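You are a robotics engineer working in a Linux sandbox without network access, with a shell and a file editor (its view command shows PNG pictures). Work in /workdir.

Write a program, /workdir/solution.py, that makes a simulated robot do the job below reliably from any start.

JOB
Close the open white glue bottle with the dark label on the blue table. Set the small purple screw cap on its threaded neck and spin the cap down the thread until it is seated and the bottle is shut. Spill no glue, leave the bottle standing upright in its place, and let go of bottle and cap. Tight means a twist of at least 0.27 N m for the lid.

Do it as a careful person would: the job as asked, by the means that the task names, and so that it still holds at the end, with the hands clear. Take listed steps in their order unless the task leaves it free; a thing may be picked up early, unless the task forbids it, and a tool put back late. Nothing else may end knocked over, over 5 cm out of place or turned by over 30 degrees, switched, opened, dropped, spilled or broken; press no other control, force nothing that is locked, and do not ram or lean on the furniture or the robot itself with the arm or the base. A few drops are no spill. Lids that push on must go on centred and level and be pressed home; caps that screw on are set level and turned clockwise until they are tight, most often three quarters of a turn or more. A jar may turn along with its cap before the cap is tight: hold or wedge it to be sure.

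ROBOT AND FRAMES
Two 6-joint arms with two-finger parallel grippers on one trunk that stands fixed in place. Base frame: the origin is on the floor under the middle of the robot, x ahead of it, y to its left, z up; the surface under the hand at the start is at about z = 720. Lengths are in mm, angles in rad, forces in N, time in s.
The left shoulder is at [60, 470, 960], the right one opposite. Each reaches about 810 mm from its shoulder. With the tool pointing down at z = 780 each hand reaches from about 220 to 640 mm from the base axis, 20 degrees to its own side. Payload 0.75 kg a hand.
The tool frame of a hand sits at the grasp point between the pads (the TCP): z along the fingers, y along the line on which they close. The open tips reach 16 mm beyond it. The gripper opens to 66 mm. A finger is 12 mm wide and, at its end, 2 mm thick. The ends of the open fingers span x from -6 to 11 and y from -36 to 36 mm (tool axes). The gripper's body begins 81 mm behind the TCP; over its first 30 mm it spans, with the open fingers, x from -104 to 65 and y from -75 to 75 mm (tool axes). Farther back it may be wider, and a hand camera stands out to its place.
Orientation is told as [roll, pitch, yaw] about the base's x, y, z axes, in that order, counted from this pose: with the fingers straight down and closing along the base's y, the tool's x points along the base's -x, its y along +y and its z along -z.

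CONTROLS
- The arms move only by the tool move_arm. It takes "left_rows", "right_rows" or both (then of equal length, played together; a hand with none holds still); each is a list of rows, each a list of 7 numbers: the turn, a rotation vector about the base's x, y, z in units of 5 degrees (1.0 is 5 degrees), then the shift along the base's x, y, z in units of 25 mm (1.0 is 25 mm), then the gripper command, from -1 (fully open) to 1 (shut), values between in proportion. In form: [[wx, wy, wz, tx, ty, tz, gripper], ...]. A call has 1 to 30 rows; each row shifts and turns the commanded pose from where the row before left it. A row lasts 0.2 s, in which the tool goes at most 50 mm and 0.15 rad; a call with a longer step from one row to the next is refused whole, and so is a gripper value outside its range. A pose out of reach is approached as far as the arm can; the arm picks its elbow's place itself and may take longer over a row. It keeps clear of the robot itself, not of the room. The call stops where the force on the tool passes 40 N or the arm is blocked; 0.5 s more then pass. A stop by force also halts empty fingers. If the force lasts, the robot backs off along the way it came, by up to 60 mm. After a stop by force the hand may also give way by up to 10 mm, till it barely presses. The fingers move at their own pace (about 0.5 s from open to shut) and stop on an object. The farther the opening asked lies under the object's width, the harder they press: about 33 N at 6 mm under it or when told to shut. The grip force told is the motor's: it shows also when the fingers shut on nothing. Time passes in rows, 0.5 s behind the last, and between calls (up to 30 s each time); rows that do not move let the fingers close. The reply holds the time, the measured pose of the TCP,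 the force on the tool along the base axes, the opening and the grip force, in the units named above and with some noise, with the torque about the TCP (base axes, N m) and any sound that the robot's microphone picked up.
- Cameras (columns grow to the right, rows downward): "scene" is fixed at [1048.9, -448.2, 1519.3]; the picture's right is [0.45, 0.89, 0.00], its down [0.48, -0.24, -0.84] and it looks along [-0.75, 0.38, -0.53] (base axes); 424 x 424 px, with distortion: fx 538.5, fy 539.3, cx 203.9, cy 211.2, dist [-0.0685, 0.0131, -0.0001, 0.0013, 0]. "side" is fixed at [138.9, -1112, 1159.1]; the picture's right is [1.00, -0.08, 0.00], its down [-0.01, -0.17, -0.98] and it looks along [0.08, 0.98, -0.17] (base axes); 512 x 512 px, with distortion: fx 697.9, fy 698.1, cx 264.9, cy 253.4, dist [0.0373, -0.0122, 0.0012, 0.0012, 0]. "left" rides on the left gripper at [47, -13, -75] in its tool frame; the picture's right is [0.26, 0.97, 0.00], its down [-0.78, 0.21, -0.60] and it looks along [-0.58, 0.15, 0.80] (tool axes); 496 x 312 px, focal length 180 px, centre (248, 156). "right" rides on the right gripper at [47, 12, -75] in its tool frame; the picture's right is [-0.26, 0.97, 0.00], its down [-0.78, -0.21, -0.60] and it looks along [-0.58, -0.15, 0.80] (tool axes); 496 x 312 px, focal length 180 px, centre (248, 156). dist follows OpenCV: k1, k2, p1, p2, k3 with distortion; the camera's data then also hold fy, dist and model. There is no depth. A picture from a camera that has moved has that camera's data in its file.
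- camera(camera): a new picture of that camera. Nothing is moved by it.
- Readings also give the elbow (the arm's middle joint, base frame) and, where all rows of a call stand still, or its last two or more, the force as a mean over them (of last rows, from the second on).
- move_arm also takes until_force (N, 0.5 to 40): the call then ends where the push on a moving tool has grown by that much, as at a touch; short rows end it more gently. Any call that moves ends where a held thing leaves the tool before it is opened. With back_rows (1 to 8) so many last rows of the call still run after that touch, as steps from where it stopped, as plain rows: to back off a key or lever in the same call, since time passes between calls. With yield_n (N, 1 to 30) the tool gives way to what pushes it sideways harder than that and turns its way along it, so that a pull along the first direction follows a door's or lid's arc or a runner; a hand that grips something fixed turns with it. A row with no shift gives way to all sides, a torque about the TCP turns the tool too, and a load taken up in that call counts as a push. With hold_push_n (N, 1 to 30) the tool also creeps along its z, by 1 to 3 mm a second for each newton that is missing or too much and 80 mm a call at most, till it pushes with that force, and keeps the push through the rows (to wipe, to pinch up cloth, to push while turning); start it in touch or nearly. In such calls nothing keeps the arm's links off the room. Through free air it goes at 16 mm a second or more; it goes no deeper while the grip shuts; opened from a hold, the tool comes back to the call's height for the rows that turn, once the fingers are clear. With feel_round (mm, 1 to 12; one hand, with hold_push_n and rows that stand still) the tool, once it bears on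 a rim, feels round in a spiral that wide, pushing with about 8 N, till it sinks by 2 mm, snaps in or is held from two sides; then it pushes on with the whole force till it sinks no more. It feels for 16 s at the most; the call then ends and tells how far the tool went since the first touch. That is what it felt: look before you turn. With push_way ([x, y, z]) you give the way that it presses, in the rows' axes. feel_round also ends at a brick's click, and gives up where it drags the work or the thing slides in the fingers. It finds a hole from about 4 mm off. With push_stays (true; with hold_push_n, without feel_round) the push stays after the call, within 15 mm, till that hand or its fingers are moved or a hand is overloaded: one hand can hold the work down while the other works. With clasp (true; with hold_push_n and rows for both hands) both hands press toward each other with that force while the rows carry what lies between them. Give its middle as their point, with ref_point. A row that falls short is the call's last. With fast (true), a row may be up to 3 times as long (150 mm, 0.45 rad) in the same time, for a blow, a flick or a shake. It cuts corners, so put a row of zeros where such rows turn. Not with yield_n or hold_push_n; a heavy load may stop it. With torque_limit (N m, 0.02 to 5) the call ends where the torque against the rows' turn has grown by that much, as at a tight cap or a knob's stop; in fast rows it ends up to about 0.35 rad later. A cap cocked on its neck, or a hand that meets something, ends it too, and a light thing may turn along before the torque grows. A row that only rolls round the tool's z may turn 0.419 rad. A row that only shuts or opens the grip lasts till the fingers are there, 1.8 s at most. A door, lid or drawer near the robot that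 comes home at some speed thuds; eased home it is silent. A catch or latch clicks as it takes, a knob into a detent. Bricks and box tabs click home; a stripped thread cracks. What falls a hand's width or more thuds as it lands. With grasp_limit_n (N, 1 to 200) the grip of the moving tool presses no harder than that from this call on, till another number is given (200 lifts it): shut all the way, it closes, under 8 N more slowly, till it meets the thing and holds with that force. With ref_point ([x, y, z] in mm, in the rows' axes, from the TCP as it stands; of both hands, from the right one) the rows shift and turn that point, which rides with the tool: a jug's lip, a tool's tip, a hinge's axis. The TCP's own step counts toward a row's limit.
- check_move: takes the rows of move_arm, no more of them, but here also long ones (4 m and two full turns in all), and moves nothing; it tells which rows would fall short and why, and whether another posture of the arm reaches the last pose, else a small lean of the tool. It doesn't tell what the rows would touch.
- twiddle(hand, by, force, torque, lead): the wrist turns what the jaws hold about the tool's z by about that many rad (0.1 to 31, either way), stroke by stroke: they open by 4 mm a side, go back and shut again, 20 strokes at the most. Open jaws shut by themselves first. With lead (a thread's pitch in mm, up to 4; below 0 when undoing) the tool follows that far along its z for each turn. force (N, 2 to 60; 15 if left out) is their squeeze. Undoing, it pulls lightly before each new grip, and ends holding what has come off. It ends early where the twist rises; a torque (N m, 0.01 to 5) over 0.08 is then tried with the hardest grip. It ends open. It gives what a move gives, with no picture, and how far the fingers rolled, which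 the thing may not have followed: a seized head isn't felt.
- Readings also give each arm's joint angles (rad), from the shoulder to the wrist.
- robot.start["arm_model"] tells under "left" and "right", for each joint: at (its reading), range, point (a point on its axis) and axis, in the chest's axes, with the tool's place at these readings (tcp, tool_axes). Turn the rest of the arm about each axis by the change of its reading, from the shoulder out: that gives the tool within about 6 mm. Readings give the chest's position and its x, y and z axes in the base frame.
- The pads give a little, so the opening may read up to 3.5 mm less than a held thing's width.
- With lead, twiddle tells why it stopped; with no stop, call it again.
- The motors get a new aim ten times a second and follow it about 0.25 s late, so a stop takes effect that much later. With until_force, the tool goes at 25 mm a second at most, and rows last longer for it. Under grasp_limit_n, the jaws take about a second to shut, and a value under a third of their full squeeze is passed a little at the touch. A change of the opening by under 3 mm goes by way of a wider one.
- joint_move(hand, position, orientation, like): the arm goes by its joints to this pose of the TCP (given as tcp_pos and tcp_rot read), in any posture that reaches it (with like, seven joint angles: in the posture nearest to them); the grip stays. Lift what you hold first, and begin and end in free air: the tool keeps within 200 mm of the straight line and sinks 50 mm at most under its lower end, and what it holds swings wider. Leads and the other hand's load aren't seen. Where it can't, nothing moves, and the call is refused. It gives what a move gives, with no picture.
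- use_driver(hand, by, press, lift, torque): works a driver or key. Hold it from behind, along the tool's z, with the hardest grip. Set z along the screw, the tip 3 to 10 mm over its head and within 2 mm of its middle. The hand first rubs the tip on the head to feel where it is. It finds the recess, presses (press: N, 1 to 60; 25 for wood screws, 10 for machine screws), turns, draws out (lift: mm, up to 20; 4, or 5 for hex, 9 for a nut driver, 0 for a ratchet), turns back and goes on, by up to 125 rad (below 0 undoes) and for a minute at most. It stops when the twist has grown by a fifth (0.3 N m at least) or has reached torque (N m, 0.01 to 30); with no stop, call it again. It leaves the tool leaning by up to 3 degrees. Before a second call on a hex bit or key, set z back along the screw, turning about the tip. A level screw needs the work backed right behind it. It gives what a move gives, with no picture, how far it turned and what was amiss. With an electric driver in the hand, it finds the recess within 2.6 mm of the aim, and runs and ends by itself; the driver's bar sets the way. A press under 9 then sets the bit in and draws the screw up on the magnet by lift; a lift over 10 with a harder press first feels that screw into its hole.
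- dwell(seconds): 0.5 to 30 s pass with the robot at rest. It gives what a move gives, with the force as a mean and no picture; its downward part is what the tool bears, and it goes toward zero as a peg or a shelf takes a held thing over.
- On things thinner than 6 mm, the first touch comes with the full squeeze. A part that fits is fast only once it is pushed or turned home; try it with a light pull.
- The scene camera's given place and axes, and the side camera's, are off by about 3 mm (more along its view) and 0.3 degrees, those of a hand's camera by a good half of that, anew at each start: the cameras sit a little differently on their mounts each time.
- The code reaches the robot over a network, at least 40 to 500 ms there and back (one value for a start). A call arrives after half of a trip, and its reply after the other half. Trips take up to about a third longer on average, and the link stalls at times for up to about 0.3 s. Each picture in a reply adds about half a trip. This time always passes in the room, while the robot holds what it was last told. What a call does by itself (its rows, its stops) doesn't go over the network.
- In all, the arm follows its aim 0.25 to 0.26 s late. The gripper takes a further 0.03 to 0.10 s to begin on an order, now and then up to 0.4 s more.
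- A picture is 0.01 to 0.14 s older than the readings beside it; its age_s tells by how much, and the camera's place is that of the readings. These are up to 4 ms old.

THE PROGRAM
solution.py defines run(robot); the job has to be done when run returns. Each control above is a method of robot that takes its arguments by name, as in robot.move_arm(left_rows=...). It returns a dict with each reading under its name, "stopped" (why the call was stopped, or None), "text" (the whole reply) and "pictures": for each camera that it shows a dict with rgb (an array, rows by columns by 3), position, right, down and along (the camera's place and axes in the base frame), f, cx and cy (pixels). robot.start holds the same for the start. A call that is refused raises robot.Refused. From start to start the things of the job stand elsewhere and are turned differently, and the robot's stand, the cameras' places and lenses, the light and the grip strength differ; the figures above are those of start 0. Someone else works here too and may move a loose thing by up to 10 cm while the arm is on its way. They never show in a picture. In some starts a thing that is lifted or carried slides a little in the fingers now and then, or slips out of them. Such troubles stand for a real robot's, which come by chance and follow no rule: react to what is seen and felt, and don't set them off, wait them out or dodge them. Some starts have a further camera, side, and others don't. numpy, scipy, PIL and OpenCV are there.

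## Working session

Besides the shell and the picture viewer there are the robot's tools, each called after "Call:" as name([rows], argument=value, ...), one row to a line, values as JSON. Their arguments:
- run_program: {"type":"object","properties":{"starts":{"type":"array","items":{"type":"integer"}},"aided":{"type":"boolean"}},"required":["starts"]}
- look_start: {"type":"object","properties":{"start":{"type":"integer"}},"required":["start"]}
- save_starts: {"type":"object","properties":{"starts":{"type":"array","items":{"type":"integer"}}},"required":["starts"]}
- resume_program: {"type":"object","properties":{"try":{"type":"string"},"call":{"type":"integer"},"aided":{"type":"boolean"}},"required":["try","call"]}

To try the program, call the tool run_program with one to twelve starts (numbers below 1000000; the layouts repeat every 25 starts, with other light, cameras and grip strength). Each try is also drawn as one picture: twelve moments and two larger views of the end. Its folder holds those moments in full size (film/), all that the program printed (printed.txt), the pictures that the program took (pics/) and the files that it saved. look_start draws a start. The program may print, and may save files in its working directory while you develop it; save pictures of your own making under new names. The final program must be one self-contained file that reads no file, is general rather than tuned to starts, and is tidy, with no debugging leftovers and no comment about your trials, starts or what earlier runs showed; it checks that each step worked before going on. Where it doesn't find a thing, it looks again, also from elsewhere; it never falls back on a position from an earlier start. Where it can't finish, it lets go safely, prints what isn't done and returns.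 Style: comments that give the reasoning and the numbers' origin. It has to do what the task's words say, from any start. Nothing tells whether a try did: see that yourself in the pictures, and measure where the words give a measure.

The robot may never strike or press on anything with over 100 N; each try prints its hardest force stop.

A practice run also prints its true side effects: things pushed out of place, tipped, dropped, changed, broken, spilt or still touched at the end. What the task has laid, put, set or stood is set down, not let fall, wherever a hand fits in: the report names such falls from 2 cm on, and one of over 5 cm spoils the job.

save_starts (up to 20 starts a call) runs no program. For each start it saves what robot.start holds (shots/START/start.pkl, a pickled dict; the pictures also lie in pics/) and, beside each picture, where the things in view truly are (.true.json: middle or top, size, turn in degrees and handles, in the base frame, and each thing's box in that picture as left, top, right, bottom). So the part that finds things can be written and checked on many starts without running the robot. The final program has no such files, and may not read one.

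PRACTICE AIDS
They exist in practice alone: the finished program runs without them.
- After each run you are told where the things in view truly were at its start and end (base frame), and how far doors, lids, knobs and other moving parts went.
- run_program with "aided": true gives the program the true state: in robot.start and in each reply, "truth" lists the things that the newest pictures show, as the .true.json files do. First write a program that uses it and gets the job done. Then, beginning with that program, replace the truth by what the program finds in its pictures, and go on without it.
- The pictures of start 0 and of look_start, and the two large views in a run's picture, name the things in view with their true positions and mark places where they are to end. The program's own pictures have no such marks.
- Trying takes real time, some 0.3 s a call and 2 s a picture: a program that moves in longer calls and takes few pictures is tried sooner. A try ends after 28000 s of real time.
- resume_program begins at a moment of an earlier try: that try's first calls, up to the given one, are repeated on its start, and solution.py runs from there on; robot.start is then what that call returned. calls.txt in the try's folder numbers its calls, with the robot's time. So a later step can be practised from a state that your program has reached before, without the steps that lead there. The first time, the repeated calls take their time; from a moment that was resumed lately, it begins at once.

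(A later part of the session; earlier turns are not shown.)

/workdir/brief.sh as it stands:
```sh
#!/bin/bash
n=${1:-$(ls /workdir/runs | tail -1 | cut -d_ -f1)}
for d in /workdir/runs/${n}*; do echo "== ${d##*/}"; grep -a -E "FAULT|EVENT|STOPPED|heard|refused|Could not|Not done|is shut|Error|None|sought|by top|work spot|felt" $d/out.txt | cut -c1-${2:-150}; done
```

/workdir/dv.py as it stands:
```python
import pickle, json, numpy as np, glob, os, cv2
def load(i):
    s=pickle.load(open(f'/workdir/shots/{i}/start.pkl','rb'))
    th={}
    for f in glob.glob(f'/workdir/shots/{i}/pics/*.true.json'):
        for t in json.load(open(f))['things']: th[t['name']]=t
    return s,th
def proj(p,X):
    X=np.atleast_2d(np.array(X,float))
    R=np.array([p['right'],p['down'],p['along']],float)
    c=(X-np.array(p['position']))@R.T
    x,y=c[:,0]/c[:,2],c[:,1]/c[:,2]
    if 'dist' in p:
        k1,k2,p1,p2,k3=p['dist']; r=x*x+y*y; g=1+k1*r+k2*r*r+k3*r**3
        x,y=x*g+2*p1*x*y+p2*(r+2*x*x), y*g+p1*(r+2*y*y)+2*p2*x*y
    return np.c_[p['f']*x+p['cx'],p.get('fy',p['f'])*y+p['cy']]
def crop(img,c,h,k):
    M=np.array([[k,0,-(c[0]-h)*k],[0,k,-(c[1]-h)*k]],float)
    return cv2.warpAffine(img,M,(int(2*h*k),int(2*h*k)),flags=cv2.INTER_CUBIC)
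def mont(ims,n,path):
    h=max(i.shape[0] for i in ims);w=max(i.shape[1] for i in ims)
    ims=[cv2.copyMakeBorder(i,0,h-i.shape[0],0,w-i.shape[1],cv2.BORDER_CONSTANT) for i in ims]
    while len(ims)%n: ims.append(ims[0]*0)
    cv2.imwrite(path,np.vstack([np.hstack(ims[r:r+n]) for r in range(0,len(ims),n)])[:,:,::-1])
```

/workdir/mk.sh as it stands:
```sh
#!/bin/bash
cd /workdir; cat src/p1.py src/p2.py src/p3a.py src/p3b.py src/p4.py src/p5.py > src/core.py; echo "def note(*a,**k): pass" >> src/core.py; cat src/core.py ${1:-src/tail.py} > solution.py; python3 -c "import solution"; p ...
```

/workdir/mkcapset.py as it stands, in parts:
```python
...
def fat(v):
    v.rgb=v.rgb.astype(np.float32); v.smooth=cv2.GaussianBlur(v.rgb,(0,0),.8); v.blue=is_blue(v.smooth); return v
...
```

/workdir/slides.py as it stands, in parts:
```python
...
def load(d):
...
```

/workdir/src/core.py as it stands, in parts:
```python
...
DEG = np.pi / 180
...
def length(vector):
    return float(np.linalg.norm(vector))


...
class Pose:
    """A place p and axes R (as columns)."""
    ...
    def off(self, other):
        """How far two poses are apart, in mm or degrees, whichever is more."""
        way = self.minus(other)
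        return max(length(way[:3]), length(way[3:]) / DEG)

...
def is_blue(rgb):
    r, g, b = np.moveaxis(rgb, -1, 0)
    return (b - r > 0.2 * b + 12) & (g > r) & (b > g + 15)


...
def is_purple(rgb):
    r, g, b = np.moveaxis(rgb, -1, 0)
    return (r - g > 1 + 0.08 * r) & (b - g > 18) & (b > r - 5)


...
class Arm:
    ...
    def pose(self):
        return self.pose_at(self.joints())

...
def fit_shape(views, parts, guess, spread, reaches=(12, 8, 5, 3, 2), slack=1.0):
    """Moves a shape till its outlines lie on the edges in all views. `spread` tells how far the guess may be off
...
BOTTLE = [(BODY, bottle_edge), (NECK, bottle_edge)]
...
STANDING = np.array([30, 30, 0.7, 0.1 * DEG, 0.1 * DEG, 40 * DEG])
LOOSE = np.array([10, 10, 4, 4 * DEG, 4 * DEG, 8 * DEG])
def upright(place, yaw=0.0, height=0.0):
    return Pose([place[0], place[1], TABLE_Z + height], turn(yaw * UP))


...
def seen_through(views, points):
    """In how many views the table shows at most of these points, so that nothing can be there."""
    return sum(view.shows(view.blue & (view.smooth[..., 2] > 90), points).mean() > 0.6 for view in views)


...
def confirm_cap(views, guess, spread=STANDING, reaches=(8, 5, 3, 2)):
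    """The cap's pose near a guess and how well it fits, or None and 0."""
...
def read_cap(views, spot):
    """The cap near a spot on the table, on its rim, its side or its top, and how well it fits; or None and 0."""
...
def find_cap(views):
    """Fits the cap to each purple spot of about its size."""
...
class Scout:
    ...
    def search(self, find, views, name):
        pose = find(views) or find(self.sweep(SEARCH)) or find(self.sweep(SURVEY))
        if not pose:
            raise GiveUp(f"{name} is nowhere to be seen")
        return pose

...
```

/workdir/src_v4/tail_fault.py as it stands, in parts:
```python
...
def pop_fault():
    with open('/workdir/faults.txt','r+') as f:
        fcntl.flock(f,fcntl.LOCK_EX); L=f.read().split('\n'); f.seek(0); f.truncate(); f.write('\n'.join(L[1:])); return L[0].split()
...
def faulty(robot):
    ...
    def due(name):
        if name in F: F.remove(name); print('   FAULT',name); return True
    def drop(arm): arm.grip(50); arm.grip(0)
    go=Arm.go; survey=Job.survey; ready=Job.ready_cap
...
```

View /workdir/pics/ends025.png

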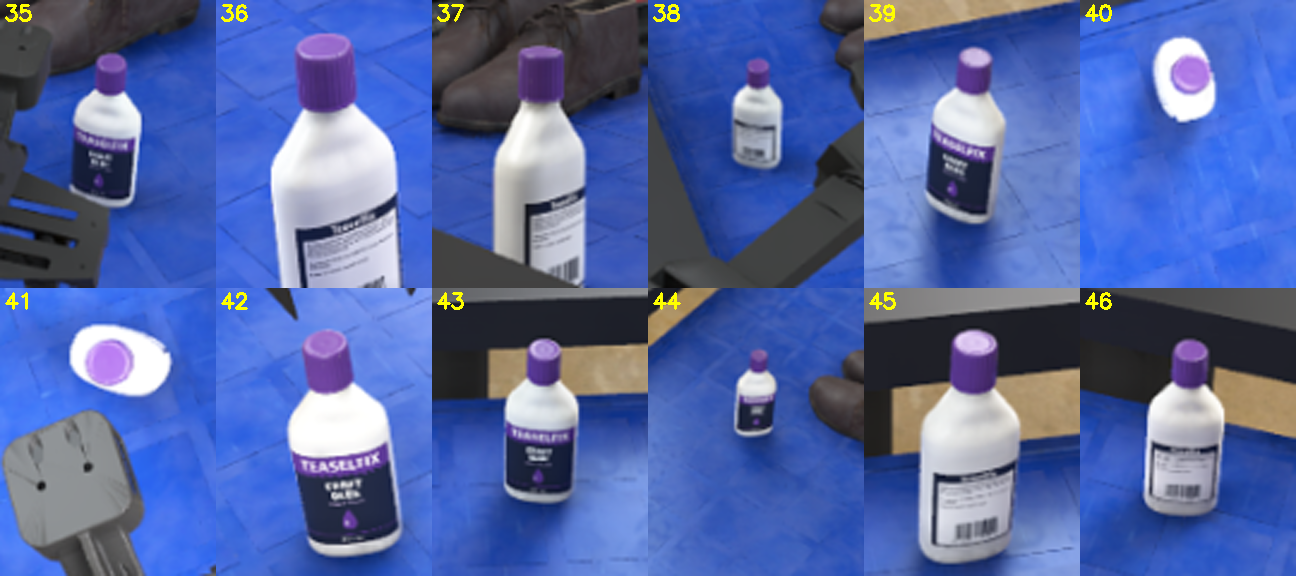

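```bash
cd /workdir; python3 - <<'E'
s=open('src/tail_fault.py').read()
s=s.replace("    def drop(arm):","    if due('noside'): robot.start=dict(robot.start,pictures={k:v for k,v in robot.start['pictures'].items() if k!='side'})\n    def drop(arm):")
open('src/tail_fault.py','w').write(s)
open('faults.txt','w').write('noside\n'*12)
E
cp solution.py final_v5.py; ./mk.sh src/tail_fault.py
```

```text
(no output)
```

Call:
run_program(starts=[47,48,49,50,51,52,53,54,55,56,57,58], aided=true)

```text
start 47: the program ran to its end; ended at 178 s after 172 calls; force stops 0; side effects: none; picture: runs/026_start47/film.png
truly, at the start (base frame, mm): glue bottle middle [338.0, -10.0, 806.0], turned 89.0 degrees; cleaner spray trigger middle [520.0, -290.0, 900.0], turned to -0.0 degrees (shut 0.0, open 20.0); lid middle [410.0, -20.0, 735.0], turned 180.0 degrees; cleaner spray middle [520.0, -320.0, 832.0], turned -90.0 degrees; bar of soap middle [510.0, -445.0, 735.0], turned -90.0 degrees
truly, at the end (base frame, mm): glue bottle middle [339.0, -10.0, 806.0], turned 90.0 degrees; cleaner spray trigger middle [520.0, -290.0, 900.0], turned to -0.0 degrees (shut 0.0, open 20.0); lid middle [339.0, -10.0, 882.0], turned -52.0 degrees; cleaner spray middle [520.0, -320.0, 832.0], turned -90.0 degrees; bar of soap middle [510.0, -445.0, 735.0], turned -90.0 degrees
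truly, parts that move: cleaner spray trigger turns from 0 (shut) to 20 (open) degrees: -0 at the start, -0 to -0 on the way, -0 at the end

start 48: the program ran to its end; ended at 288 s after 224 calls; force stops 0; side effects: none; picture: runs/026_start48/film.png
truly, at the start (base frame, mm): glue bottle middle [314.0, -17.0, 806.0], turned 146.0 degrees; lid middle [410.0, -70.0, 735.0], turned -180.0 degrees; cleaner spray trigger middle [520.0, -339.0, 900.0], turned to -0.0 degrees (shut 0.0, open 20.0); cleaner spray middle [520.0, -370.0, 832.0], turned -90.0 degrees; ankle boot middle [638.0, 310.0, 772.0], turned -179.0 degrees
truly, at the end (base frame, mm): glue bottle middle [315.0, -17.0, 806.0], turned 146.0 degrees; cleaner spray trigger middle [520.0, -339.0, 900.0], turned to -0.0 degrees (shut 0.0, open 20.0); lid middle [315.0, -17.0, 881.0], turned -10.0 degrees; cleaner spray middle [520.0, -370.0, 832.0], turned -90.0 degrees
truly, parts that move: cleaner spray trigger turns from 0 (shut) to 20 (open) degrees: -0 at the start, -0 to -0 on the way, -0 at the end

start 49: the program ran to its end; ended at 193 s after 178 calls; force stops 0; side effects: none; picture: runs/026_start49/film.png
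truly, at the start (base frame, mm): glue bottle middle [300.0, 80.0, 806.0], turned 34.0 degrees; lid middle [460.0, -70.0, 735.0], turned 180.0 degrees; cleaner spray trigger middle [570.0, -340.0, 900.0], turned to -0.0 degrees (shut 0.0, open 20.0); cleaner spray middle [570.0, -370.0, 832.0], turned -90.0 degrees
truly, at the end (base frame, mm): glue bottle middle [295.0, 80.0, 806.0], turned 34.0 degrees; lid middle [295.0, 80.0, 881.0], turned -145.0 degrees; cleaner spray trigger middle [570.0, -340.0, 900.0], turned to -0.0 degrees (shut 0.0, open 20.0); cleaner spray middle [570.0, -370.0, 832.0], turned -90.0 degrees
truly, parts that move: cleaner spray trigger turns from 0 (shut) to 20 (open) degrees: -0 at the start, -0 to -0 on the way, -0 at the end

start 50: the program ran to its end; ended at 259 s after 223 calls; force stops 0; side effects: none; picture: runs/026_start50/film.png
truly, at the start (base frame, mm): glue bottle middle [324.0, -25.0, 806.0], turned 37.0 degrees; cleaner spray trigger middle [470.0, -390.0, 900.0], turned to -0.0 degrees (shut 0.0, open 20.0); lid middle [360.0, -120.0, 735.0], turned 180.0 degrees; cleaner spray middle [470.0, -420.0, 832.0], turned -90.0 degrees; ankle boot middle [588.0, 260.0, 772.0], turned -179.0 degrees
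truly, at the end (base frame, mm): glue bottle middle [327.0, -27.0, 806.0], turned 35.0 degrees; lid middle [327.0, -27.0, 882.0], turned -135.0 degrees; cleaner spray trigger middle [470.0, -390.0, 900.0], turned to -0.0 degrees (shut 0.0, open 20.0); cleaner spray middle [470.0, -420.0, 832.0], turned -90.0 degrees; ankle boot middle [588.0, 260.0, 772.0], turned -179.0 degrees; ankle boot middle [598.0, 364.0, 772.0], turned 180.0 degrees
truly, parts that move: cleaner spray trigger turns from 0 (shut) to 20 (open) degrees: -0 at the start, -0 to -0 on the way, -0 at the end

start 51: the program ran to its end; ended at 204 s after 186 calls; force stops 0; side effects: none; picture: runs/026_start51/film.png
truly, at the start (base frame, mm): glue bottle middle [463.0, 99.0, 806.0], turned 10.0 degrees; lid middle [460.0, -120.0, 735.0], turned 180.0 degrees; cleaner spray trigger middle [570.0, -390.0, 900.0], turned to -0.0 degrees (shut 0.0, open 20.0); cleaner spray middle [570.0, -420.0, 832.0], turned -90.0 degrees
truly, at the end (base frame, mm): glue bottle middle [464.0, 98.0, 806.0], turned 5.0 degrees; lid middle [464.0, 98.0, 882.0], turned -17.0 degrees; cleaner spray trigger middle [570.0, -390.0, 900.0], turned to -0.0 degrees (shut 0.0, open 20.0); cleaner spray middle [570.0, -420.0, 832.0], turned -90.0 degrees
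truly, parts that move: cleaner spray trigger turns from 0 (shut) to 20 (open) degrees: -0 at the start, -0 to -0 on the way, -0 at the end

start 52: the program ran to its end; ended at 338 s after 328 calls; force stops 0; side effects: none; picture: runs/026_start52/film.png
truly, at the start (base frame, mm): glue bottle middle [329.0, 148.0, 806.0], turned 6.0 degrees; lid middle [460.0, -70.0, 735.0], turned -180.0 degrees; cleaner spray trigger middle [570.0, -339.0, 900.0], turned to -0.0 degrees (shut 0.0, open 20.0); ankle boot middle [688.0, 310.0, 772.0], turned -179.0 degrees; ankle boot middle [698.0, 414.0, 772.0], turned 180.0 degrees; cleaner spray middle [570.0, -370.0, 832.0], turned -90.0 degrees
truly, at the end (base frame, mm): glue bottle middle [330.0, 147.0, 806.0], turned 4.0 degrees; lid middle [330.0, 147.0, 881.0], turned -8.0 degrees; cleaner spray trigger middle [570.0, -339.0, 900.0], turned to -0.0 degrees (shut 0.0, open 20.0); cleaner spray middle [570.0, -370.0, 832.0], turned -90.0 degrees
truly, parts that move: cleaner spray trigger turns from 0 (shut) to 20 (open) degrees: -0 at the start, -0 to -0 on the way, -0 at the end

start 53: the program ran to its end; ended at 360 s after 305 calls; force stops 0; side effects: none; picture: runs/026_start53/film.png
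truly, at the start (base frame, mm): glue bottle middle [395.0, 142.0, 806.0], turned -178.0 degrees; lid middle [410.0, -70.0, 735.0], turned 180.0 degrees; cleaner spray trigger middle [520.0, -340.0, 900.0], turned to -0.0 degrees (shut 0.0, open 20.0); ankle boot middle [638.0, 310.0, 772.0], turned -179.0 degrees; ankle boot middle [648.0, 414.0, 772.0], turned 180.0 degrees
truly, at the end (base frame, mm): glue bottle middle [394.0, 143.0, 806.0], turned -178.0 degrees; lid middle [394.0, 143.0, 882.0], turned 39.0 degrees; cleaner spray trigger middle [520.0, -340.0, 900.0], turned to -0.0 degrees (shut 0.0, open 20.0); cleaner spray middle [520.0, -370.0, 832.0], turned -90.0 degrees
truly, parts that move: cleaner spray trigger turns from 0 (shut) to 20 (open) degrees: -0 at the start, -0 to -0 on the way, -0 at the end

start 54: the program ran to its end; ended at 367 s after 335 calls; force stops 0; side effects: none; picture: runs/026_start54/film.png
truly, at the start (base frame, mm): glue bottle middle [500.0, 130.0, 806.0], turned -145.0 degrees; lid middle [460.0, -70.0, 735.0], turned 180.0 degrees; cleaner spray trigger middle [570.0, -340.0, 900.0], turned to -0.0 degrees (shut 0.0, open 20.0); cleaner spray middle [570.0, -370.0, 832.0], turned -90.0 degrees
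truly, at the end (base frame, mm): glue bottle middle [502.0, 128.0, 806.0], turned -146.0 degrees; lid middle [502.0, 128.0, 881.0], turned 18.0 degrees; cleaner spray trigger middle [570.0, -340.0, 900.0], turned to -0.0 degrees (shut 0.0, open 20.0); cleaner spray middle [570.0, -370.0, 832.0], turned -90.0 degrees
truly, parts that move: cleaner spray trigger turns from 0 (shut) to 20 (open) degrees: -0 at the start, -0 to -0 on the way, -0 at the end

start 55: the program ran to its end; ended at 250 s after 227 calls; force stops 0; side effects: none; picture: runs/026_start55/film.png
truly, at the start (base frame, mm): glue bottle middle [313.0, -1.0, 806.0], turned 22.0 degrees; cleaner spray trigger middle [520.0, -390.0, 900.0], turned to -0.0 degrees (shut 0.0, open 20.0); lid middle [410.0, -120.0, 735.0], turned 180.0 degrees; cleaner spray middle [520.0, -420.0, 832.0], turned -90.0 degrees
truly, at the end (base frame, mm): glue bottle middle [314.0, -2.0, 806.0], turned 21.0 degrees; lid middle [314.0, -2.0, 881.0], turned -142.0 degrees; cleaner spray trigger middle [520.0, -390.0, 900.0], turned to -0.0 degrees (shut 0.0, open 20.0); cleaner spray middle [520.0, -420.0, 832.0], turned -90.0 degrees
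truly, parts that move: cleaner spray trigger turns from 0 (shut) to 20 (open) degrees: -0 at the start, -0 to -0 on the way, -0 at the end

start 56: the program ran to its end; ended at 229 s after 263 calls; force stops 0; side effects: none; picture: runs/026_start56/film.png
truly, at the start (base frame, mm): glue bottle middle [294.0, 99.0, 806.0], turned 121.0 degrees; lid middle [410.0, -70.0, 735.0], turned 180.0 degrees; cleaner spray trigger middle [520.0, -340.0, 900.0], turned to -0.0 degrees (shut 0.0, open 20.0); cleaner spray middle [520.0, -370.0, 832.0], turned -90.0 degrees; ankle boot middle [638.0, 310.0, 772.0], turned -179.0 degrees
truly, at the end (base frame, mm): glue bottle middle [294.0, 101.0, 806.0], turned 121.0 degrees; lid middle [294.0, 101.0, 881.0], turned -40.0 degrees; cleaner spray trigger middle [520.0, -340.0, 900.0], turned to -0.0 degrees (shut 0.0, open 20.0); cleaner spray middle [520.0, -370.0, 832.0], turned -90.0 degrees
truly, parts that move: cleaner spray trigger turns from 0 (shut) to 20 (open) degrees: -0 at the start, -0 to -0 on the way, -0 at the end

start 57: the program ran to its end; ended at 254 s after 279 calls; force stops 0; side effects: none; picture: runs/026_start57/film.png
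truly, at the start (base frame, mm): glue bottle middle [298.0, 175.0, 806.0], turned 43.0 degrees; lid middle [410.0, -20.0, 735.0], turned 180.0 degrees; cleaner spray trigger middle [520.0, -290.0, 900.0], turned to -0.0 degrees (shut 0.0, open 20.0); cleaner spray middle [520.0, -320.0, 832.0], turned -90.0 degrees; ankle boot middle [638.0, 360.0, 772.0], turned -179.0 degrees; ankle boot middle [648.0, 464.0, 772.0], turned 180.0 degrees
truly, at the end (base frame, mm): glue bottle middle [296.0, 175.0, 806.0], turned 40.0 degrees; lid middle [296.0, 175.0, 881.0], turned -105.0 degrees; cleaner spray trigger middle [520.0, -290.0, 900.0], turned to -0.0 degrees (shut 0.0, open 20.0); cleaner spray middle [520.0, -320.0, 832.0], turned -90.0 degrees; bar of soap middle [510.0, -445.0, 735.0], turned -90.0 degrees
truly, parts that move: cleaner spray trigger turns from 0 (shut) to 20 (open) degrees: -0 at the start, -0 to -0 on the way, -0 at the end

start 58: the program ran to its end; ended at 282 s after 342 calls; force stops 0; side effects: none; picture: runs/026_start58/film.png
truly, at the start (base frame, mm): glue bottle middle [491.0, 107.0, 806.0], turned 51.0 degrees; lid middle [460.0, -70.0, 735.0], turned -180.0 degrees; cleaner spray trigger middle [570.0, -339.0, 900.0], turned to -0.0 degrees (shut 0.0, open 20.0); cleaner spray middle [570.0, -370.0, 832.0], turned -90.0 degrees
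truly, at the end (base frame, mm): glue bottle middle [490.0, 108.0, 806.0], turned 52.0 degrees; lid middle [490.0, 108.0, 882.0], turned -133.0 degrees; cleaner spray trigger middle [570.0, -339.0, 900.0], turned to -0.0 degrees (shut 0.0, open 20.0); cleaner spray middle [570.0, -370.0, 832.0], turned -90.0 degrees
truly, parts that move: cleaner spray trigger turns from 0 (shut) to 20 (open) degrees: -0 at the start, -0 to -0 on the way, -0 at the end
```

```bash
cd /workdir; cp final_v5.py solution.py; ./brief.sh 026 160 | grep -v "FAULT\|sought"
```

```text
== 026_start47
#45 113s work spot bottle [260.  -20.  806.5] y67 t0.0 ERR [-78.  -10.   -0.5] y-22 tt0
The bottle is shut with a twist of 0.51 N m and stands in its place.
== 026_start48
#21 62s by top left bottle [309.1 -16.9 806.5] y-103 t0.0 ERR [-4.9  0.1  0.5] y-69 tt0
   #115 STOPPED move_arm stopped in row 5 (right hand): it sank and bears again, or is held from two sides; the commanded pose is now the measured one
#115 felt [ 0.3 -0.5] -11.25 | [314.  -19.9 889.3] z [0.5 0.7] F -1 -2 2 Tz 0.02 w 28.6 22.1 <320 -19 885 y-169 t1> <319 -19 807 y77 t1>
#173 489s by top left bottle [309.1 -16.9 806.5] y-34 t0.0 ERR [-9.9  1.1  0.5] y74 tt0
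The bottle is shut with a twist of 0.46 N m and stands in its place.
== 026_start49
#45 100s work spot bottle [320.  -40.  806.5] y105 t0.0 ERR [  21.  -121.    -0.5] y72 tt1
   #166 EVENT lid [304.  84. 883.] -> [295.  80. 881.] y -145.0 t 0 at t= 183.6
The bottle is shut with a twist of 0.57 N m and stands in its place.
== 026_start50
#21 62s by top right bottle [324.  -24.8 806.5] y88 t0.0 ERR [-0.   0.2  0.5] y51 tt0
#171 437s by top right bottle [324.  -24.8 806.5] y37 t0.0 ERR [-0.   0.2  0.5] y-47 tt0
The bottle is shut with a twist of 0.51 N m and stands in its place.
== 026_start51
#45 105s work spot bottle [320.  -40.  806.5] y-64 t0.0 ERR [-143.  -139.    -0.5] y-74 tt0
The bottle is shut with a twist of 0.52 N m and stands in its place.
== 026_start52
#21 57s by top left bottle [326.7 149.7 806.5] y-70 t0.0 ERR [-2.3  1.7  0.5] y-76 tt0
#89 213s work spot bottle [320.  -40.  806.5] y-61 t0.0 ERR [ -10.  -189.    -0.5] y8 tt1
#173 wound cap None true [319.0, -46.0, 885.0] | [317.4 -43.6 900.1] z [-0.1 -0.2] F -1 -2 4 Tz -0.06 w 52.2 0.0 <319 -46 885 y-166 t0> <319 -46 807 y-65 t0>
#184 wound cap None true [319.0, -47.0, 885.0] | [316.4 -45.1 902.8] z [ 0.1 -0.1] F 2 2 6 Tz -0.01 w 52.2 0.1 <319 -47 885 y-166 t0> <319 -47 807 y-65 t0>
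#195 wound cap None true [319.0, -47.0, 885.0] | [316.3 -44.3 901.7] z [-0.  -0.2] F 1 4 6 Tz -0.01 w 52.2 0.0 <319 -47 885 y-166 t0> <319 -47 807 y-65 t0>
#206 wound cap None true [319.0, -47.0, 885.0] | [316.3 -45.4 902.1] z [-0.1 -0.2] F 2 1 6 Tz 0.01 w 52.2 0.2 <319 -47 885 y-166 t0> <319 -47 807 y-65 t0>
#277 667s by top left bottle [326.7 149.7 806.5] y5 t0.0 ERR [-4.3  2.7  0.5] y78 tt0
The bottle is shut with a twist of 0.50 N m and stands in its place.
== 026_start53
#21 61s by top left bottle [396.8 139.8 806.5] y-64 t0.0 ERR [ 1.8 -2.2  0.5] y-66 tt0
#89 219s work spot bottle [280.  -20.  806.5] y-111 t0.0 ERR [-113.  -163.    -0.5] y-47 tt0
#122 286s work spot bottle [280.  -20.  806.5] y-111 t0.0 ERR [-78.  -90.    0.5] y-28 tt0
#254 617s by top left bottle [396.8 139.8 806.5] y1 t0.0 ERR [-0.2 -3.2  0.5] y66 tt0
The bottle is shut with a twist of 0.52 N m and stands in its place.
== 026_start54
#21 57s by top left bottle [492.6 130.9 806.5] y-8 t0.0 ERR [-7.4  0.9  0.5] y-43 tt0
#89 207s work spot bottle [320.  -40.  806.5] y-63 t0.0 ERR [-179.  -170.    -0.5] y-54 tt0
#114 249s work spot bottle [320.  -40.  806.5] y-62 t0.0 ERR [-183.  -168.    -0.5] y-53 tt0
   #277 EVENT lid [495. 129. 883.] -> [503. 127. 881.] y -27.0 t 0 at t= 310.2
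#282 651s by top left bottle [492.6 130.9 806.5] y34 t0.0 ERR [-10.4   3.9   0.5] y46 tt0
The bottle is shut with a twist of 0.52 N m and stands in its place.
== 026_start55
#21 60s by top left bottle [315.   -0.8 806.5] y88 t0.0 ERR [2.  0.2 0.5] y66 tt0
#176 448s by top left bottle [315.   -0.8 806.5] y21 t0.0 ERR [1.  0.2 0.5] y-66 tt0
The bottle is shut with a twist of 0.43 N m and stands in its place.
== 026_start56
#21 55s by top left bottle [297.2  97.2 806.5] y92 t0.0 ERR [ 3.2 -1.8  0.5] y-29 tt0
#85 170s work spot bottle [280.  -20.  806.5] y84 t0.0 ERR [ -14.  -121.    -0.5] y-7 tt0
#216 442s by top left bottle [297.2  97.2 806.5] y121 t0.0 ERR [ 2.2 -1.8  0.5] y28 tt0
The bottle is shut with a twist of 0.55 N m and stands in its place.
== 026_start57
#45 110s see bottle None true [296.0, 177.0, 807.0]
#76 165s work spot bottle [260.  -20.  806.5] y67 t0.0 ERR [ -36.  -197.    -0.5] y26 tt1
#80 leg None bottle None true [298.0, 176.0, 816.0] | [286.9 169.1 815.4] z [-43.6 -36.1] F 9 -6 -15 Tz 0.36 w 38.7 27.9 <410 -20 735 y180 t0> <298 176 816 y41 
#101 208s work spot bottle [260.  -20.  806.5] y67 t0.0 ERR [ -41.  -198.    -0.5] y27 tt1
   #237 EVENT lid [279.  55. 883.] -> [278.  46. 881.] y -89.0 t 0 at t= 225.5
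The bottle is shut with a twist of 0.49 N m and stands in its place.
== 026_start58
#21 54s by top left bottle [491.4 107.9 806.5] y110 t0.0 ERR [0.4 0.9 0.5] y59 tt0
#88 177s work spot bottle [320.  -40.  806.5] y119 t0.0 ERR [-169.  -149.     0.5] y8 tt0
#122 233s work spot bottle [320.  -40.  806.5] y117 t0.0 ERR [-126.  -104.    -0.5] y4 tt0
   #252 EVENT lid [375.   4. 882.] -> [370.   0. 882.] y -71.0 t 0 at t= 220.4
#291 565s by top left bottle [491.4 107.9 806.5] y52 t0.0 ERR [-0.6 -4.1  0.5] y-53 tt0
The bottle is shut with a twist of 0.54 N m and stands in its place.
```

```bash
cd /workdir; grep -n "wound" runs/026_start52/out.txt | cut -c1-120; cat pic.py; cat mkcapset.py; python3 pic.py 026_start52 2 1.4 171 173 206 217; sed -n '/^#45/,/^#101/p' runs/026_start57/out.txt | cut -c1-140 | grep -v step
```

```text
73:#171 wound cap [317.9 -43.9 884.5] y9 t0.0 ERR [-1.1  2.1 -0.5] tt0 | [318.4 -43.  933.4] z [-0. -0.] F 3 3 6 Tz -0.0
74:#173 wound cap None true [319.0, -46.0, 885.0] | [317.4 -43.6 900.1] z [-0.1 -0.2] F -1 -2 4 Tz -0.06 w 52.2 0.0 <319
76:#182 wound cap [317.3 -44.1 884.5] y11 t0.0 ERR [-1.7  1.9 -0.5] tt0 | [318.3 -43.7 934.4] z [-0.1  0. ] F 2 2 5 Tz -
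77:#184 wound cap None true [319.0, -47.0, 885.0] | [316.4 -45.1 902.8] z [ 0.1 -0.1] F 2 2 6 Tz -0.01 w 52.2 0.1 <319 -
79:#193 wound cap [317.3 -44.  884.5] y-6 t0.0 ERR [-1.7  3.  -0.5] tt0 | [315.3 -43.9 931.4] z [-0.1 -0.4] F 2 3 5 Tz -
80:#195 wound cap None true [319.0, -47.0, 885.0] | [316.3 -44.3 901.7] z [-0.  -0.2] F 1 4 6 Tz -0.01 w 52.2 0.0 <319 -
82:#204 wound cap [317.2 -44.  884.5] y8 t0.0 ERR [-1.8  3.  -0.5] tt0 | [317.4 -43.8 933.8] z [-0.1 -0.1] F 2 3 6 Tz -0
83:#206 wound cap None true [319.0, -47.0, 885.0] | [316.3 -45.4 902.1] z [-0.1 -0.2] F 2 1 6 Tz 0.01 w 52.2 0.2 <319 -4
85:#215 wound cap [317.2 -44.3 884.5] y10 t0.0 ERR [-1.8  2.7 -0.5] tt0 | [316.2 -45.5 932.9] z [ 0.  -0.1] F 2 1 5 Tz -
86:#217 wound cap [317.1 -44.3 884.5] y-9 t0.0 ERR [-1.9  2.7 -0.5] tt0 | [316.7 -44.1 898.6] z [ 0. -0.] F 2 2 5 Tz -0.
import sys,pickle,glob
from dv import *
# pic.py RUN ncol scale idx...
L=pickle.load(open(glob.glob(f'runs/{sys.argv[1]}*/log.pkl')[0],'rb')); ims=[]
for i in map(int,sys.argv[4:]):
    n,k,r=L[i]; im=np.ascontiguousarray(r['pictures'][k['camera']]['rgb']); s=float(sys.argv[3]); im=cv2.resize(im,None,fx=s,fy=s,interpolation=cv2.INTER_CUBIC)
    cv2.putText(im,'%d %s'%(i,k['camera']),(4,14),0,.5,(255,255,0),1); ims.append(im)
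mont(ims,int(sys.argv[2]),'pics/a.png')
from an13 import *
def sets(d):
    L,link,arms=load(d); T={}; cur=[]; out=[]; fixed={}; surv=[]; last=22 if int(d[5:8])>14 else 24
    for a in arms.values(): a.errors=np.zeros(15)
    for i,(n,k,r) in enumerate(L+[('x',{},{})]):
        if 't' in r: link.last=r
        T.update({t['name']:t for t in r.get('truth',[])})
        if n=='camera':
            c=k['camera']; v=View(c,r['pictures'][c]); v.i=i
            if c in arms: v.q=arms[c].joints(); v.pose=arms[c].camera_at(v.q)
            elif c in fixed: v.pose=fixed[c]
            if c=='scene' and cur: out.append((cur,dict(T),[a.pose() for a in arms.values()])); cur=[]
            (surv if i<=last else cur).append(v)
        elif cur: out.append((cur,dict(T0),P0)); cur=[]
        T0=dict(T); P0=[a.pose() for a in arms.values()]
        if i==last:
            register(surv,arms); fixed={v.name:v.pose for v in surv if v.name not in arms}; out.append((surv,dict(T),P0))
    return out
def slim(v):
    o=View.__new__(View); o.__dict__=dict(name=v.name,K=v.K,pose=v.pose,i=v.i,rgb=v.rgb.round().astype(np.uint8)); return o
def fat(v):
    v.rgb=v.rgb.astype(np.float32); v.smooth=cv2.GaussianBlur(v.rgb,(0,0),.8); v.blue=is_blue(v.smooth); return v
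if __name__=='__main__':
    os.makedirs('sets',exist_ok=True) if (os:=__import__('os')) else 0
    for d in sorted(sum([glob.glob(f'runs/{g}*') for g in sys.argv[1:]],[])):
        pickle.dump([([slim(v) for v in V],T,P) for V,T,P in sets(d)],open('sets/'+d[5:]+'.pkl','wb'))
#45 110s see bottle None true [296.0, 177.0, 807.0]
#53 127s sought bottle [291.7 175.6 806.5] y39 t0.0 ERR [-6.3  0.6  0.5] y-3 tt0
#53 127s hold [  25.6   51.8   99.4   61.2   93.4 -154.4]
#58 136s see bottle [292.  176.  806.3] y39 t0.0 ERR [-6.   1.   0.3] y-3 tt0
#62 143s see bottle [292.3 175.9 806.4] y40 t0.0 ERR [-5.7  0.9  0.4] y-2 tt0
#66 148s see bottle [292.1 176.  806.4] y40 t0.0 ERR [-5.9  1.   0.4] y-2 tt0
#70 154s see bottle [291.3 175.2 806.4] y40 t0.0 ERR [-6.7  0.2  0.4] y-2 tt0
#76 165s see bottle [290.5 175.9 806.4] y39 t0.0 ERR [-5.5 -1.1 -0.6] y-2 tt1
#76 gripped | [285.4 169.6 806. ] z [-43.6 -36.2] F -7 3 6 Tz 0.07 w 38.7 27.8 <410 -20 735 y180 t0> <296 177 807 y41 t1>
#76 165s work spot bottle [260.  -20.  806.5] y67 t0.0 ERR [ -36.  -197.    -0.5] y26 tt1
#80 leg None bottle None true [298.0, 176.0, 816.0] | [286.9 169.1 815.4] z [-43.6 -36.1] F 9 -6 -15 Tz 0.36 w 38.7 27.9 <410 -20 735 y180 t
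#83 slid bottle [292.5 175.6 815.8] y39 t0.9 ERR [-5.5 -0.4 -0.2] y-2 tt1 | [286.9 169.1 815.4] z [-43.6 -36.1] F 9 -6 -15 Tz 0.36 w 38.7 27
#85 set down bottle [293.9 175.8 806.5] y39 t0.0 ERR [-7.1 -1.2 -0.5] y-2 tt1 | [289.6 170.1 806.2] z [-43.5 -36.1] F -11 6 10 Tz 0.15 w 38.
#88 let go | [290.7 169.4 805.9] z [-43.6 -35.9] F -7 3 5 Tz 0.06 w 62.7 0.0 <410 -20 735 y180 t0> <303 177 806 y41 t0>
#91 190s see bottle [297.1 176.8 806.4] y38 t0.0 ERR [-5.9 -0.2  0.4] y-3 tt0
#95 196s see bottle [296.9 177.  806.4] y38 t0.0 ERR [-6.1 -0.   0.4] y-3 tt0
#101 208s see bottle [295.  177.1 806.4] y38 t0.0 ERR [-6.  -0.9 -0.6] y-2 tt1
```

View /workdir/pics/a.png

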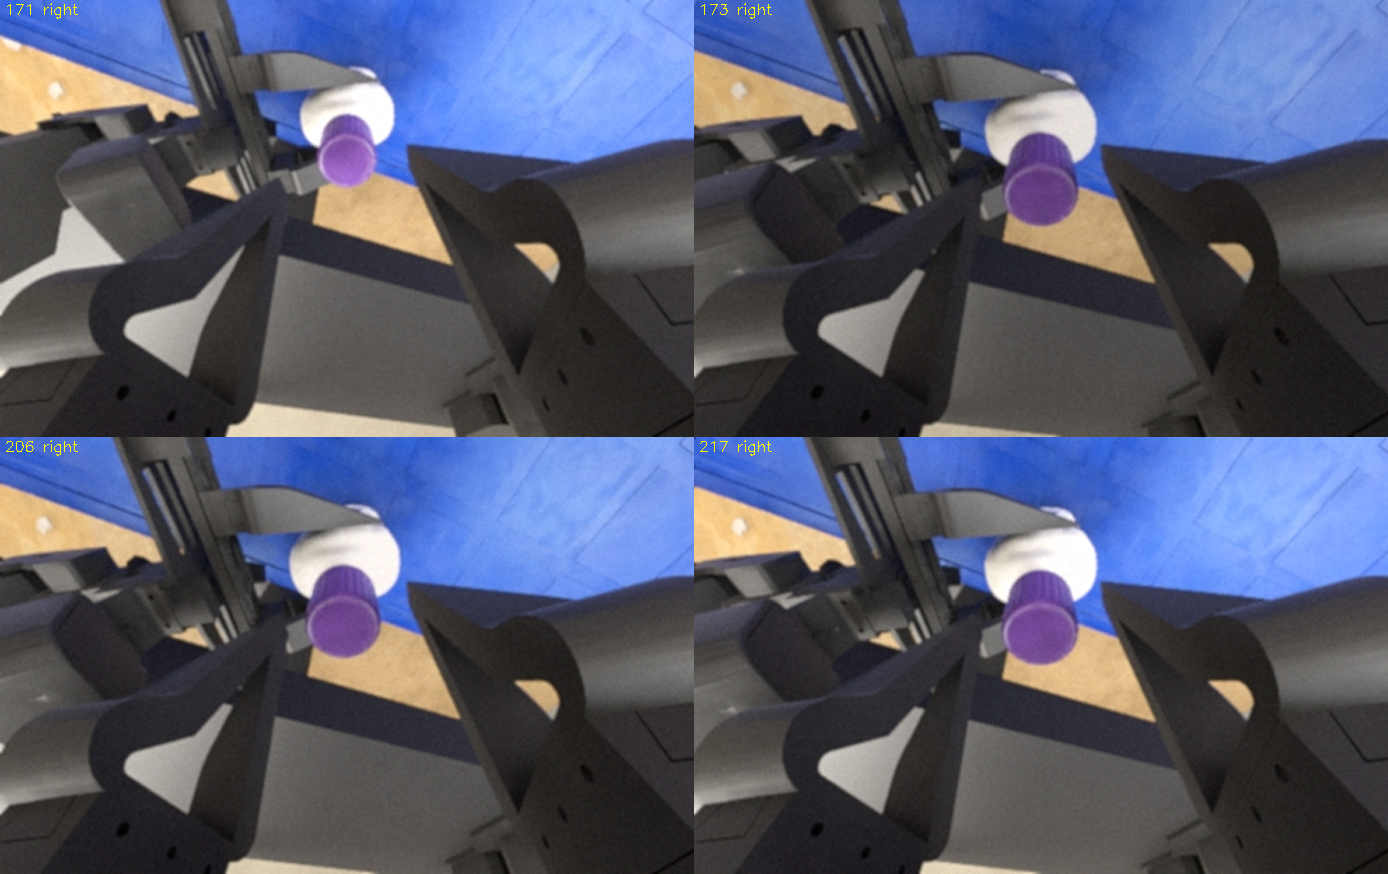

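```bash
cd /workdir; cat an13.py | head -20; sed -i 's/last=22 if int(d\[5:8\])>14 else 24/last=int(open(d+"\/out.txt").read().split(" calibrated")[0].split("#")[-1].split()[0])/' mkcapset.py; ./mk.sh; cp final_v5.py solution.py; ls sets | cut -c1-3 | uniq -c; (python3 mkcapset.py 023 &) ; time python3 mkcapset.py 026; sleep 15; ls sets | cut -c1-3 | uniq -c
```

```text
from slides import *
import time
np.set_printoptions(precision=1)
def survey_views(d):
    L,link,arms=load(d); views=[]
    for a in arms.values(): a.errors=np.zeros(15)
    for i,(n,k,r) in enumerate(L[:25]):
        if 't' in r: link.last=r
        if n=='camera':
            c=k['camera']; v=View(c,r['pictures'][c])
            if c in arms: v.q=arms[c].joints(); v.pose=arms[c].camera_at(v.q)
            views.append(v)
    T={}
    for n,k,r in L[:25]: T.update({t['name']:np.array(t['centre']) for t in r['truth']})
    return views,arms,T
if __name__=='__main__':
  for d in sorted(glob.glob('runs/013*')+glob.glob('runs/014*'))[int(sys.argv[1])::2]:
    ref=load(d)[2]; o=''
    for drop in (('side',),('side','scene')):
        views,arms,T=survey_views(d); views=[v for v in views if v.name not in drop]
      6 013
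     12 014
      2 016
      1 020
      3 021
      6 022
     12 023
      6 013
     12 014
      2 016
      1 020
      3 021
      6 022
     12 023
     12 026
real	1m26.210s
user	1m21.823s
sys	0m2.743s
```

```bash
cd /workdir; cat > an30.py <<'E'
from mkcapset import *
import core,re
def new_edge(inner, outer, rise):
    glare = (inner.min(-1) > 130) & (inner[..., 0] > inner[..., 1] - 5)
    fading = np.maximum(rise[..., 1] - rise[..., 0], 0.5 * (rise[..., 1] - rise[..., 2]))
    return fading * (is_purple(inner) & ~is_purple(outer) | glare & is_blue(outer))
OLD=core.CAP; NEW=[(OLD[0][0],new_edge)]
np.set_printoptions(precision=2,suppress=True)
for f in sorted(glob.glob('sets/02[36]*')):
    S=pickle.load(open(f,'rb')); by={V[-1].i:V for V,T,P in S}; o=''
    for m in re.finditer(r'^#(\d+) (?:\d+s )?(wound|in hand)(.*)',open('runs/'+f[5:-4]+'/out.txt').read(),re.M):
        c=re.search(r'cap \[(.*?)\]',m[3])
        if c: p=np.array(c[1].split(),float)
        V=[fat(v) for v in by[int(m[1])]]; g=Pose(p+[1.5,-1,0],np.eye(3)); r=[]
        for core.CAP in (OLD,NEW):
            r.append(confirm_cap(V,g,reaches=(5,3,1.5)) if m[2]=='wound' else confirm_cap(V,g,np.repeat([3,.1*DEG],3)))
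        o+=' | %s %.2f>%.2f'%(m[2][0],r[0][1],r[1][1])+(' d%.1f'%length(r[1][0].p-r[0][0].p) if r[0][0] and r[1][0] else '')
        if m[2]!='wound': o+=str((r[1][0].p-r[0][0].p)@V[0].pose.R)
    print(f[5:-4],o)
E
python3 an30.py
```

```text
023_start110  | i 0.70>0.76 d0.2[-0.07  0.01 -0.22] | w 0.74>1.00 d0.2 | w 0.44>0.97 d0.4
023_start211  | i 0.66>0.72 d0.3[-0.09 -0.02 -0.25] | i 0.67>0.67 d0.0[-0.01  0.01 -0.03] | i 0.66>0.70 d0.1[0.05 0.   0.09] | i 0.66>0.70 d0.0[-0.   -0.   -0.03] | i 0.78>0.79 d0.1[-0.01 -0.01 -0.1 ] | w 0.40>1.00 d1.0 | w 0.34>0.99 d0.4
023_start25  | i 0.79>0.88 d0.2[0.   0.01 0.16] | w 0.92>0.95 d0.1 | w 0.81>0.97 d0.1
023_start26  | i 0.72>0.82 d0.2[-0.09  0.01 -0.14] | w 0.89>0.98 d0.2 | w 0.51>0.99 d0.3
023_start27  | i 0.75>0.76 d0.0[-0.02  0.   -0.04] | w 0.69>1.00 d0.0 | w 0.46>1.00 d0.1
023_start28  | i 0.77>0.81 d0.1[-0.02  0.01 -0.1 ] | w 0.74>0.87 d0.4 | w 0.64>0.93 d0.2
023_start29  | i 0.76>0.81 d0.1[-0.03 -0.   -0.1 ] | w 0.92>0.98 d0.1 | w 0.57>0.93 d0.2
023_start30  | i 0.70>0.77 d0.3[-0.08 -0.03 -0.33] | w 0.85>0.93 d0.1 | w 0.55>0.93 d0.1
023_start31  | i 0.72>0.75 d0.2[-0.09  0.   -0.13] | w 0.50>1.00 d0.1 | w 0.54>0.95 d0.1
023_start32  | i 0.71>0.88 d0.1[-0.08  0.01  0.05] | w 0.77>1.00 d0.3 | w 0.77>1.00 d0.1
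023_start33  | i 0.77>0.77 d0.1[-0.   -0.   -0.07] | w 0.80>1.00 d0.0 | w 0.56>1.00 d0.1
023_start34  | i 0.55>0.67 d0.3[-0.13 -0.2   0.15] | w 0.95>0.98 d0.2 | w 0.53>1.00 d0.1
026_start47  | i 0.72>0.88 d0.1[-0.1   0.01  0.02] | w 0.72>1.00 d0.3 | w 0.80>0.99 d0.1
026_start48  | i 0.89>0.89 d0.2[-0.03 -0.   -0.17] | w 0.85>0.90 d0.1 | w 0.63>1.00 d0.2
026_start49  | i 0.69>0.77 d0.2[-0.09  0.01 -0.16] | w 0.75>1.00 d0.4 | w 0.42>0.99 d0.5
026_start50  | i 0.73>0.82 d0.1[-0.13 -0.02  0.01] | w 0.64>0.97 d0.1 | w 0.62>0.96 d0.1
026_start51  | i 0.72>0.78 d0.2[-0.07 -0.01 -0.17] | w 0.81>1.00 d0.1 | w 0.49>0.94 d0.3
026_start52  | i 0.78>0.78 d0.1[ 0.01 -0.01 -0.09] | w 0.72>0.98 d0.1 | w 0.00>0.95 | w 0.48>0.98 d0.2 | w 0.00>0.94 | w 0.73>1.00 d0.1 | w 0.00>0.97 | w 0.74>1.00 d0.2 | w 0.00>0.97 | w 0.79>1.00 d0.0 | w 0.39>0.99 d0.4
026_start53  | i 0.72>0.78 d0.1[-0.06 -0.03 -0.07] | w 0.79>0.94 d0.1 | w 0.74>1.00 d0.2
026_start54  | i 0.86>0.86 d0.0[-0.01  0.01 -0.03] | w 0.90>1.00 d0.1 | w 0.53>1.00 d0.1
026_start55  | i 0.77>0.80 d0.0[-0.    0.    0.01] | w 0.82>1.00 d0.1 | w 0.72>1.00 d0.1
026_start56  | i 0.79>0.79 d0.0[ 0.01  0.   -0.  ] | w 0.79>1.00 d0.1 | w 0.81>1.00 d0.2
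026_start57  | i 0.75>0.89 d0.2[-0.17 -0.01  0.02] | w 0.74>1.00 d0.4 | w 0.73>0.97 d0.2
026_start58  | i 0.66>0.71 d0.2[-0.08 -0.02 -0.2 ] | w 0.55>1.00 d0.1 | w 0.39>1.00 d0.3
```

```bash
cd /workdir; cat > an31.py <<'E'
from mkcapset import *
import core,re,collections
exec(open('an30.py').read().split('np.set_print')[0])
C=collections.Counter()
for f in sorted(glob.glob('sets/*'))[int(sys.argv[1])::2]:
    S=pickle.load(open(f,'rb')); n=0; last=None
    for V,T,P in S:
        t=T.get('lid')
        if len(V)<3 or not t or t['centre'][2]>738 or min(length(p.p-t['centre']) for p in P)<45: continue
        key=(tuple(t['centre']),t['tilt']); n=n+1 if key==last else 0; last=key
        near=min(length(p.p-t['centre']) for p in P)<70
        if n>1 and not near: continue
        V=[fat(v) for v in V if v.name!='side' or n]; r=[]
        for core.CAP in (OLD,NEW):
            c=read_cap(V,np.array(t['centre'],float))[0] if near else find_cap(V)
            r.append('none' if not c else 'far' if length(c.p-t['centre'])>12 else 'tilt' if abs(c.tilt/DEG-t['tilt'])>30 else 'ok')
        C[tuple(r)]+=1
        if r!=['ok','ok']: print(f[5:-4],V[-1].i,t['centre'],t['tilt'],r)
print(C)
E
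(python3 an31.py 0 > o0.txt 2>&1 &); python3 an31.py 1 > o1.txt 2>&1; sleep 20; cat o0.txt o1.txt
```

```text
022_start19 56 [418.0, -64.0, 735.0] 90 ['tilt', 'tilt']
Counter({('ok', 'ok'): 101, ('tilt', 'tilt'): 1})
022_start20 131 [344.0, 86.0, 735.0] 180 ['tilt', 'tilt']
022_start20 135 [344.0, 86.0, 735.0] 180 ['tilt', 'ok']
023_start211 216 [458.0, -72.0, 735.0] 0 ['tilt', 'tilt']
Counter({('ok', 'ok'): 100, ('tilt', 'tilt'): 2, ('tilt', 'ok'): 1})
```

```bash
cd /workdir; cat > an32.py <<'E'
from mkcapset import *
import core
np.set_printoptions(precision=2,suppress=True)
for f in sorted(glob.glob('sets/02[36]*'))[int(sys.argv[1])::2]:
    S=pickle.load(open(f,'rb')); R=[]
    for V,T,P in S:
        t=T['glue bottle']
        if not 3<=len(V)<=4 or t['tilt']>4 or min(length(p.p-t['centre']) for p in P)>100: continue
        V=[fat(v) for v in V if v.name!='side']; g=upright(t['centre'],t['yaw']*DEG,t['centre'][2]-806)
        pose,sh=fit_shape(V,BOTTLE,g,LOOSE if t['centre'][2]>809 else np.r_[10,10,STANDING[2:5],5*DEG],(18,12,8,5,3,2))
        R.append((sh.sum()-.5*seen_through(V,pose@[(0,0,100),(0,0,115),(0,0,130)]),V[-1].i,sh,pose.off(g)))
    R.sort(key=lambda r:r[0]); print(f[5:-4],len(R),'median %.2f'%R[len(R)//2][0],' '.join('#%d %.2f %s off%.0f'%(r[1],r[0],r[2],r[3]) for r in R[:2]),'maxoff %.0f'%max(r[3] for r in R))
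E
(python3 an32.py 0 > o2.txt 2>&1 &); python3 an32.py 1 > o3.txt 2>&1; sleep 8; sort o2.txt o3.txt; python3 pic.py 026_start57 3 1 43 44 45; grep -h " mouth \| body " runs/02[346]*/out.txt | awk '{print $3,$4}' | sort | uniq -c | tr '\n' ';'
```

```text
023_start110 20 median 0.98 #101 0.35 [0.35 0.   0.  ] off3 #106 0.37 [0.37 0.   0.  ] off3 maxoff 3
023_start211 29 median 1.07 #221 0.53 [0.53 0.   0.  ] off3 #216 0.54 [0.54 0.   0.  ] off3 maxoff 7
023_start25 16 median 1.73 #113 0.15 [0.07 0.04 0.05] off3 #118 0.26 [0.09 0.04 0.13] off3 maxoff 3
023_start26 17 median 0.96 #106 0.34 [0.3  0.04 0.  ] off2 #101 0.39 [0.35 0.04 0.  ] off1 maxoff 3
023_start27 25 median 0.87 #149 0.34 [0.29 0.05 0.  ] off2 #144 0.37 [0.32 0.05 0.  ] off2 maxoff 6
023_start28 25 median 1.23 #151 0.39 [0.39 0.   0.  ] off3 #146 0.45 [0.45 0.   0.  ] off3 maxoff 9
023_start29 30 median 1.02 #151 0.46 [0.46 0.   0.  ] off3 #156 0.46 [0.46 0.   0.  ] off3 maxoff 6
023_start30 16 median 1.69 #117 0.29 [0.29 0.   0.  ] off1 #112 0.49 [0.37 0.   0.12] off1 maxoff 2
023_start31 23 median 0.83 #140 0.14 [0.14 0.   0.  ] off4 #145 0.17 [0.17 0.   0.  ] off5 maxoff 5
023_start32 15 median 1.03 #96 0.55 [0.55 0.   0.  ] off3 #101 0.56 [0.56 0.   0.  ] off3 maxoff 4
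023_start33 30 median 0.99 #149 0.20 [0.2 0.  0. ] off2 #154 0.20 [0.2 0.  0. ] off2 maxoff 5
023_start34 6 median 1.02 #67 0.20 [0.2 0.  0. ] off5 #62 0.30 [0.12 0.   0.17] off5 maxoff 6
026_start47 15 median 0.61 #85 0.06 [0.06 0.   0.  ] off2 #81 0.17 [0.14 0.03 0.  ] off6 maxoff 7
026_start48 18 median 1.82 #95 0.44 [0.44 0.   0.  ] off6 #99 0.44 [0.44 0.   0.  ] off6 maxoff 6
026_start49 15 median 0.86 #90 0.24 [0.21 0.03 0.  ] off2 #86 0.30 [0.27 0.04 0.  ] off2 maxoff 5
026_start50 18 median 1.31 #100 0.58 [0.52 0.   0.06] off0 #104 0.71 [0.51 0.   0.2 ] off1 maxoff 2
026_start51 19 median 0.90 #94 0.29 [0.26 0.04 0.  ] off1 #90 0.35 [0.3  0.05 0.  ] off1 maxoff 3
026_start52 36 median 1.13 #142 0.47 [0.47 0.   0.  ] off3 #138 0.48 [0.48 0.   0.  ] off2 maxoff 5
026_start53 37 median 1.12 #167 0.41 [0.36 0.05 0.  ] off4 #163 0.51 [0.46 0.04 0.  ] off3 maxoff 6
026_start54 42 median 1.01 #167 0.19 [0.19 0.   0.  ] off5 #163 0.20 [0.2 0.  0. ] off6 maxoff 9
026_start55 18 median 1.10 #99 0.50 [0.5 0.  0. ] off1 #103 0.50 [0.5 0.  0. ] off1 maxoff 3
026_start56 28 median 1.21 #128 0.57 [0.57 0.   0.  ] off3 #132 0.57 [0.57 0.   0.  ] off3 maxoff 5
026_start57 33 median 0.74 #149 0.06 [0.06 0.   0.  ] off2 #141 0.26 [0.18 0.   0.07] off4 maxoff 8
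026_start58 45 median 1.00 #170 0.28 [0.28 0.   0.  ] off2 #174 0.28 [0.28 0.   0.  ] off2 maxoff 5
     19 body [0.7];     12 body [0.8];      4 body [0.9];      1 mouth [0.5];     10 mouth [0.6];     13 mouth [0.7];      7 mouth [0.8];      4 mouth [0.9];
```

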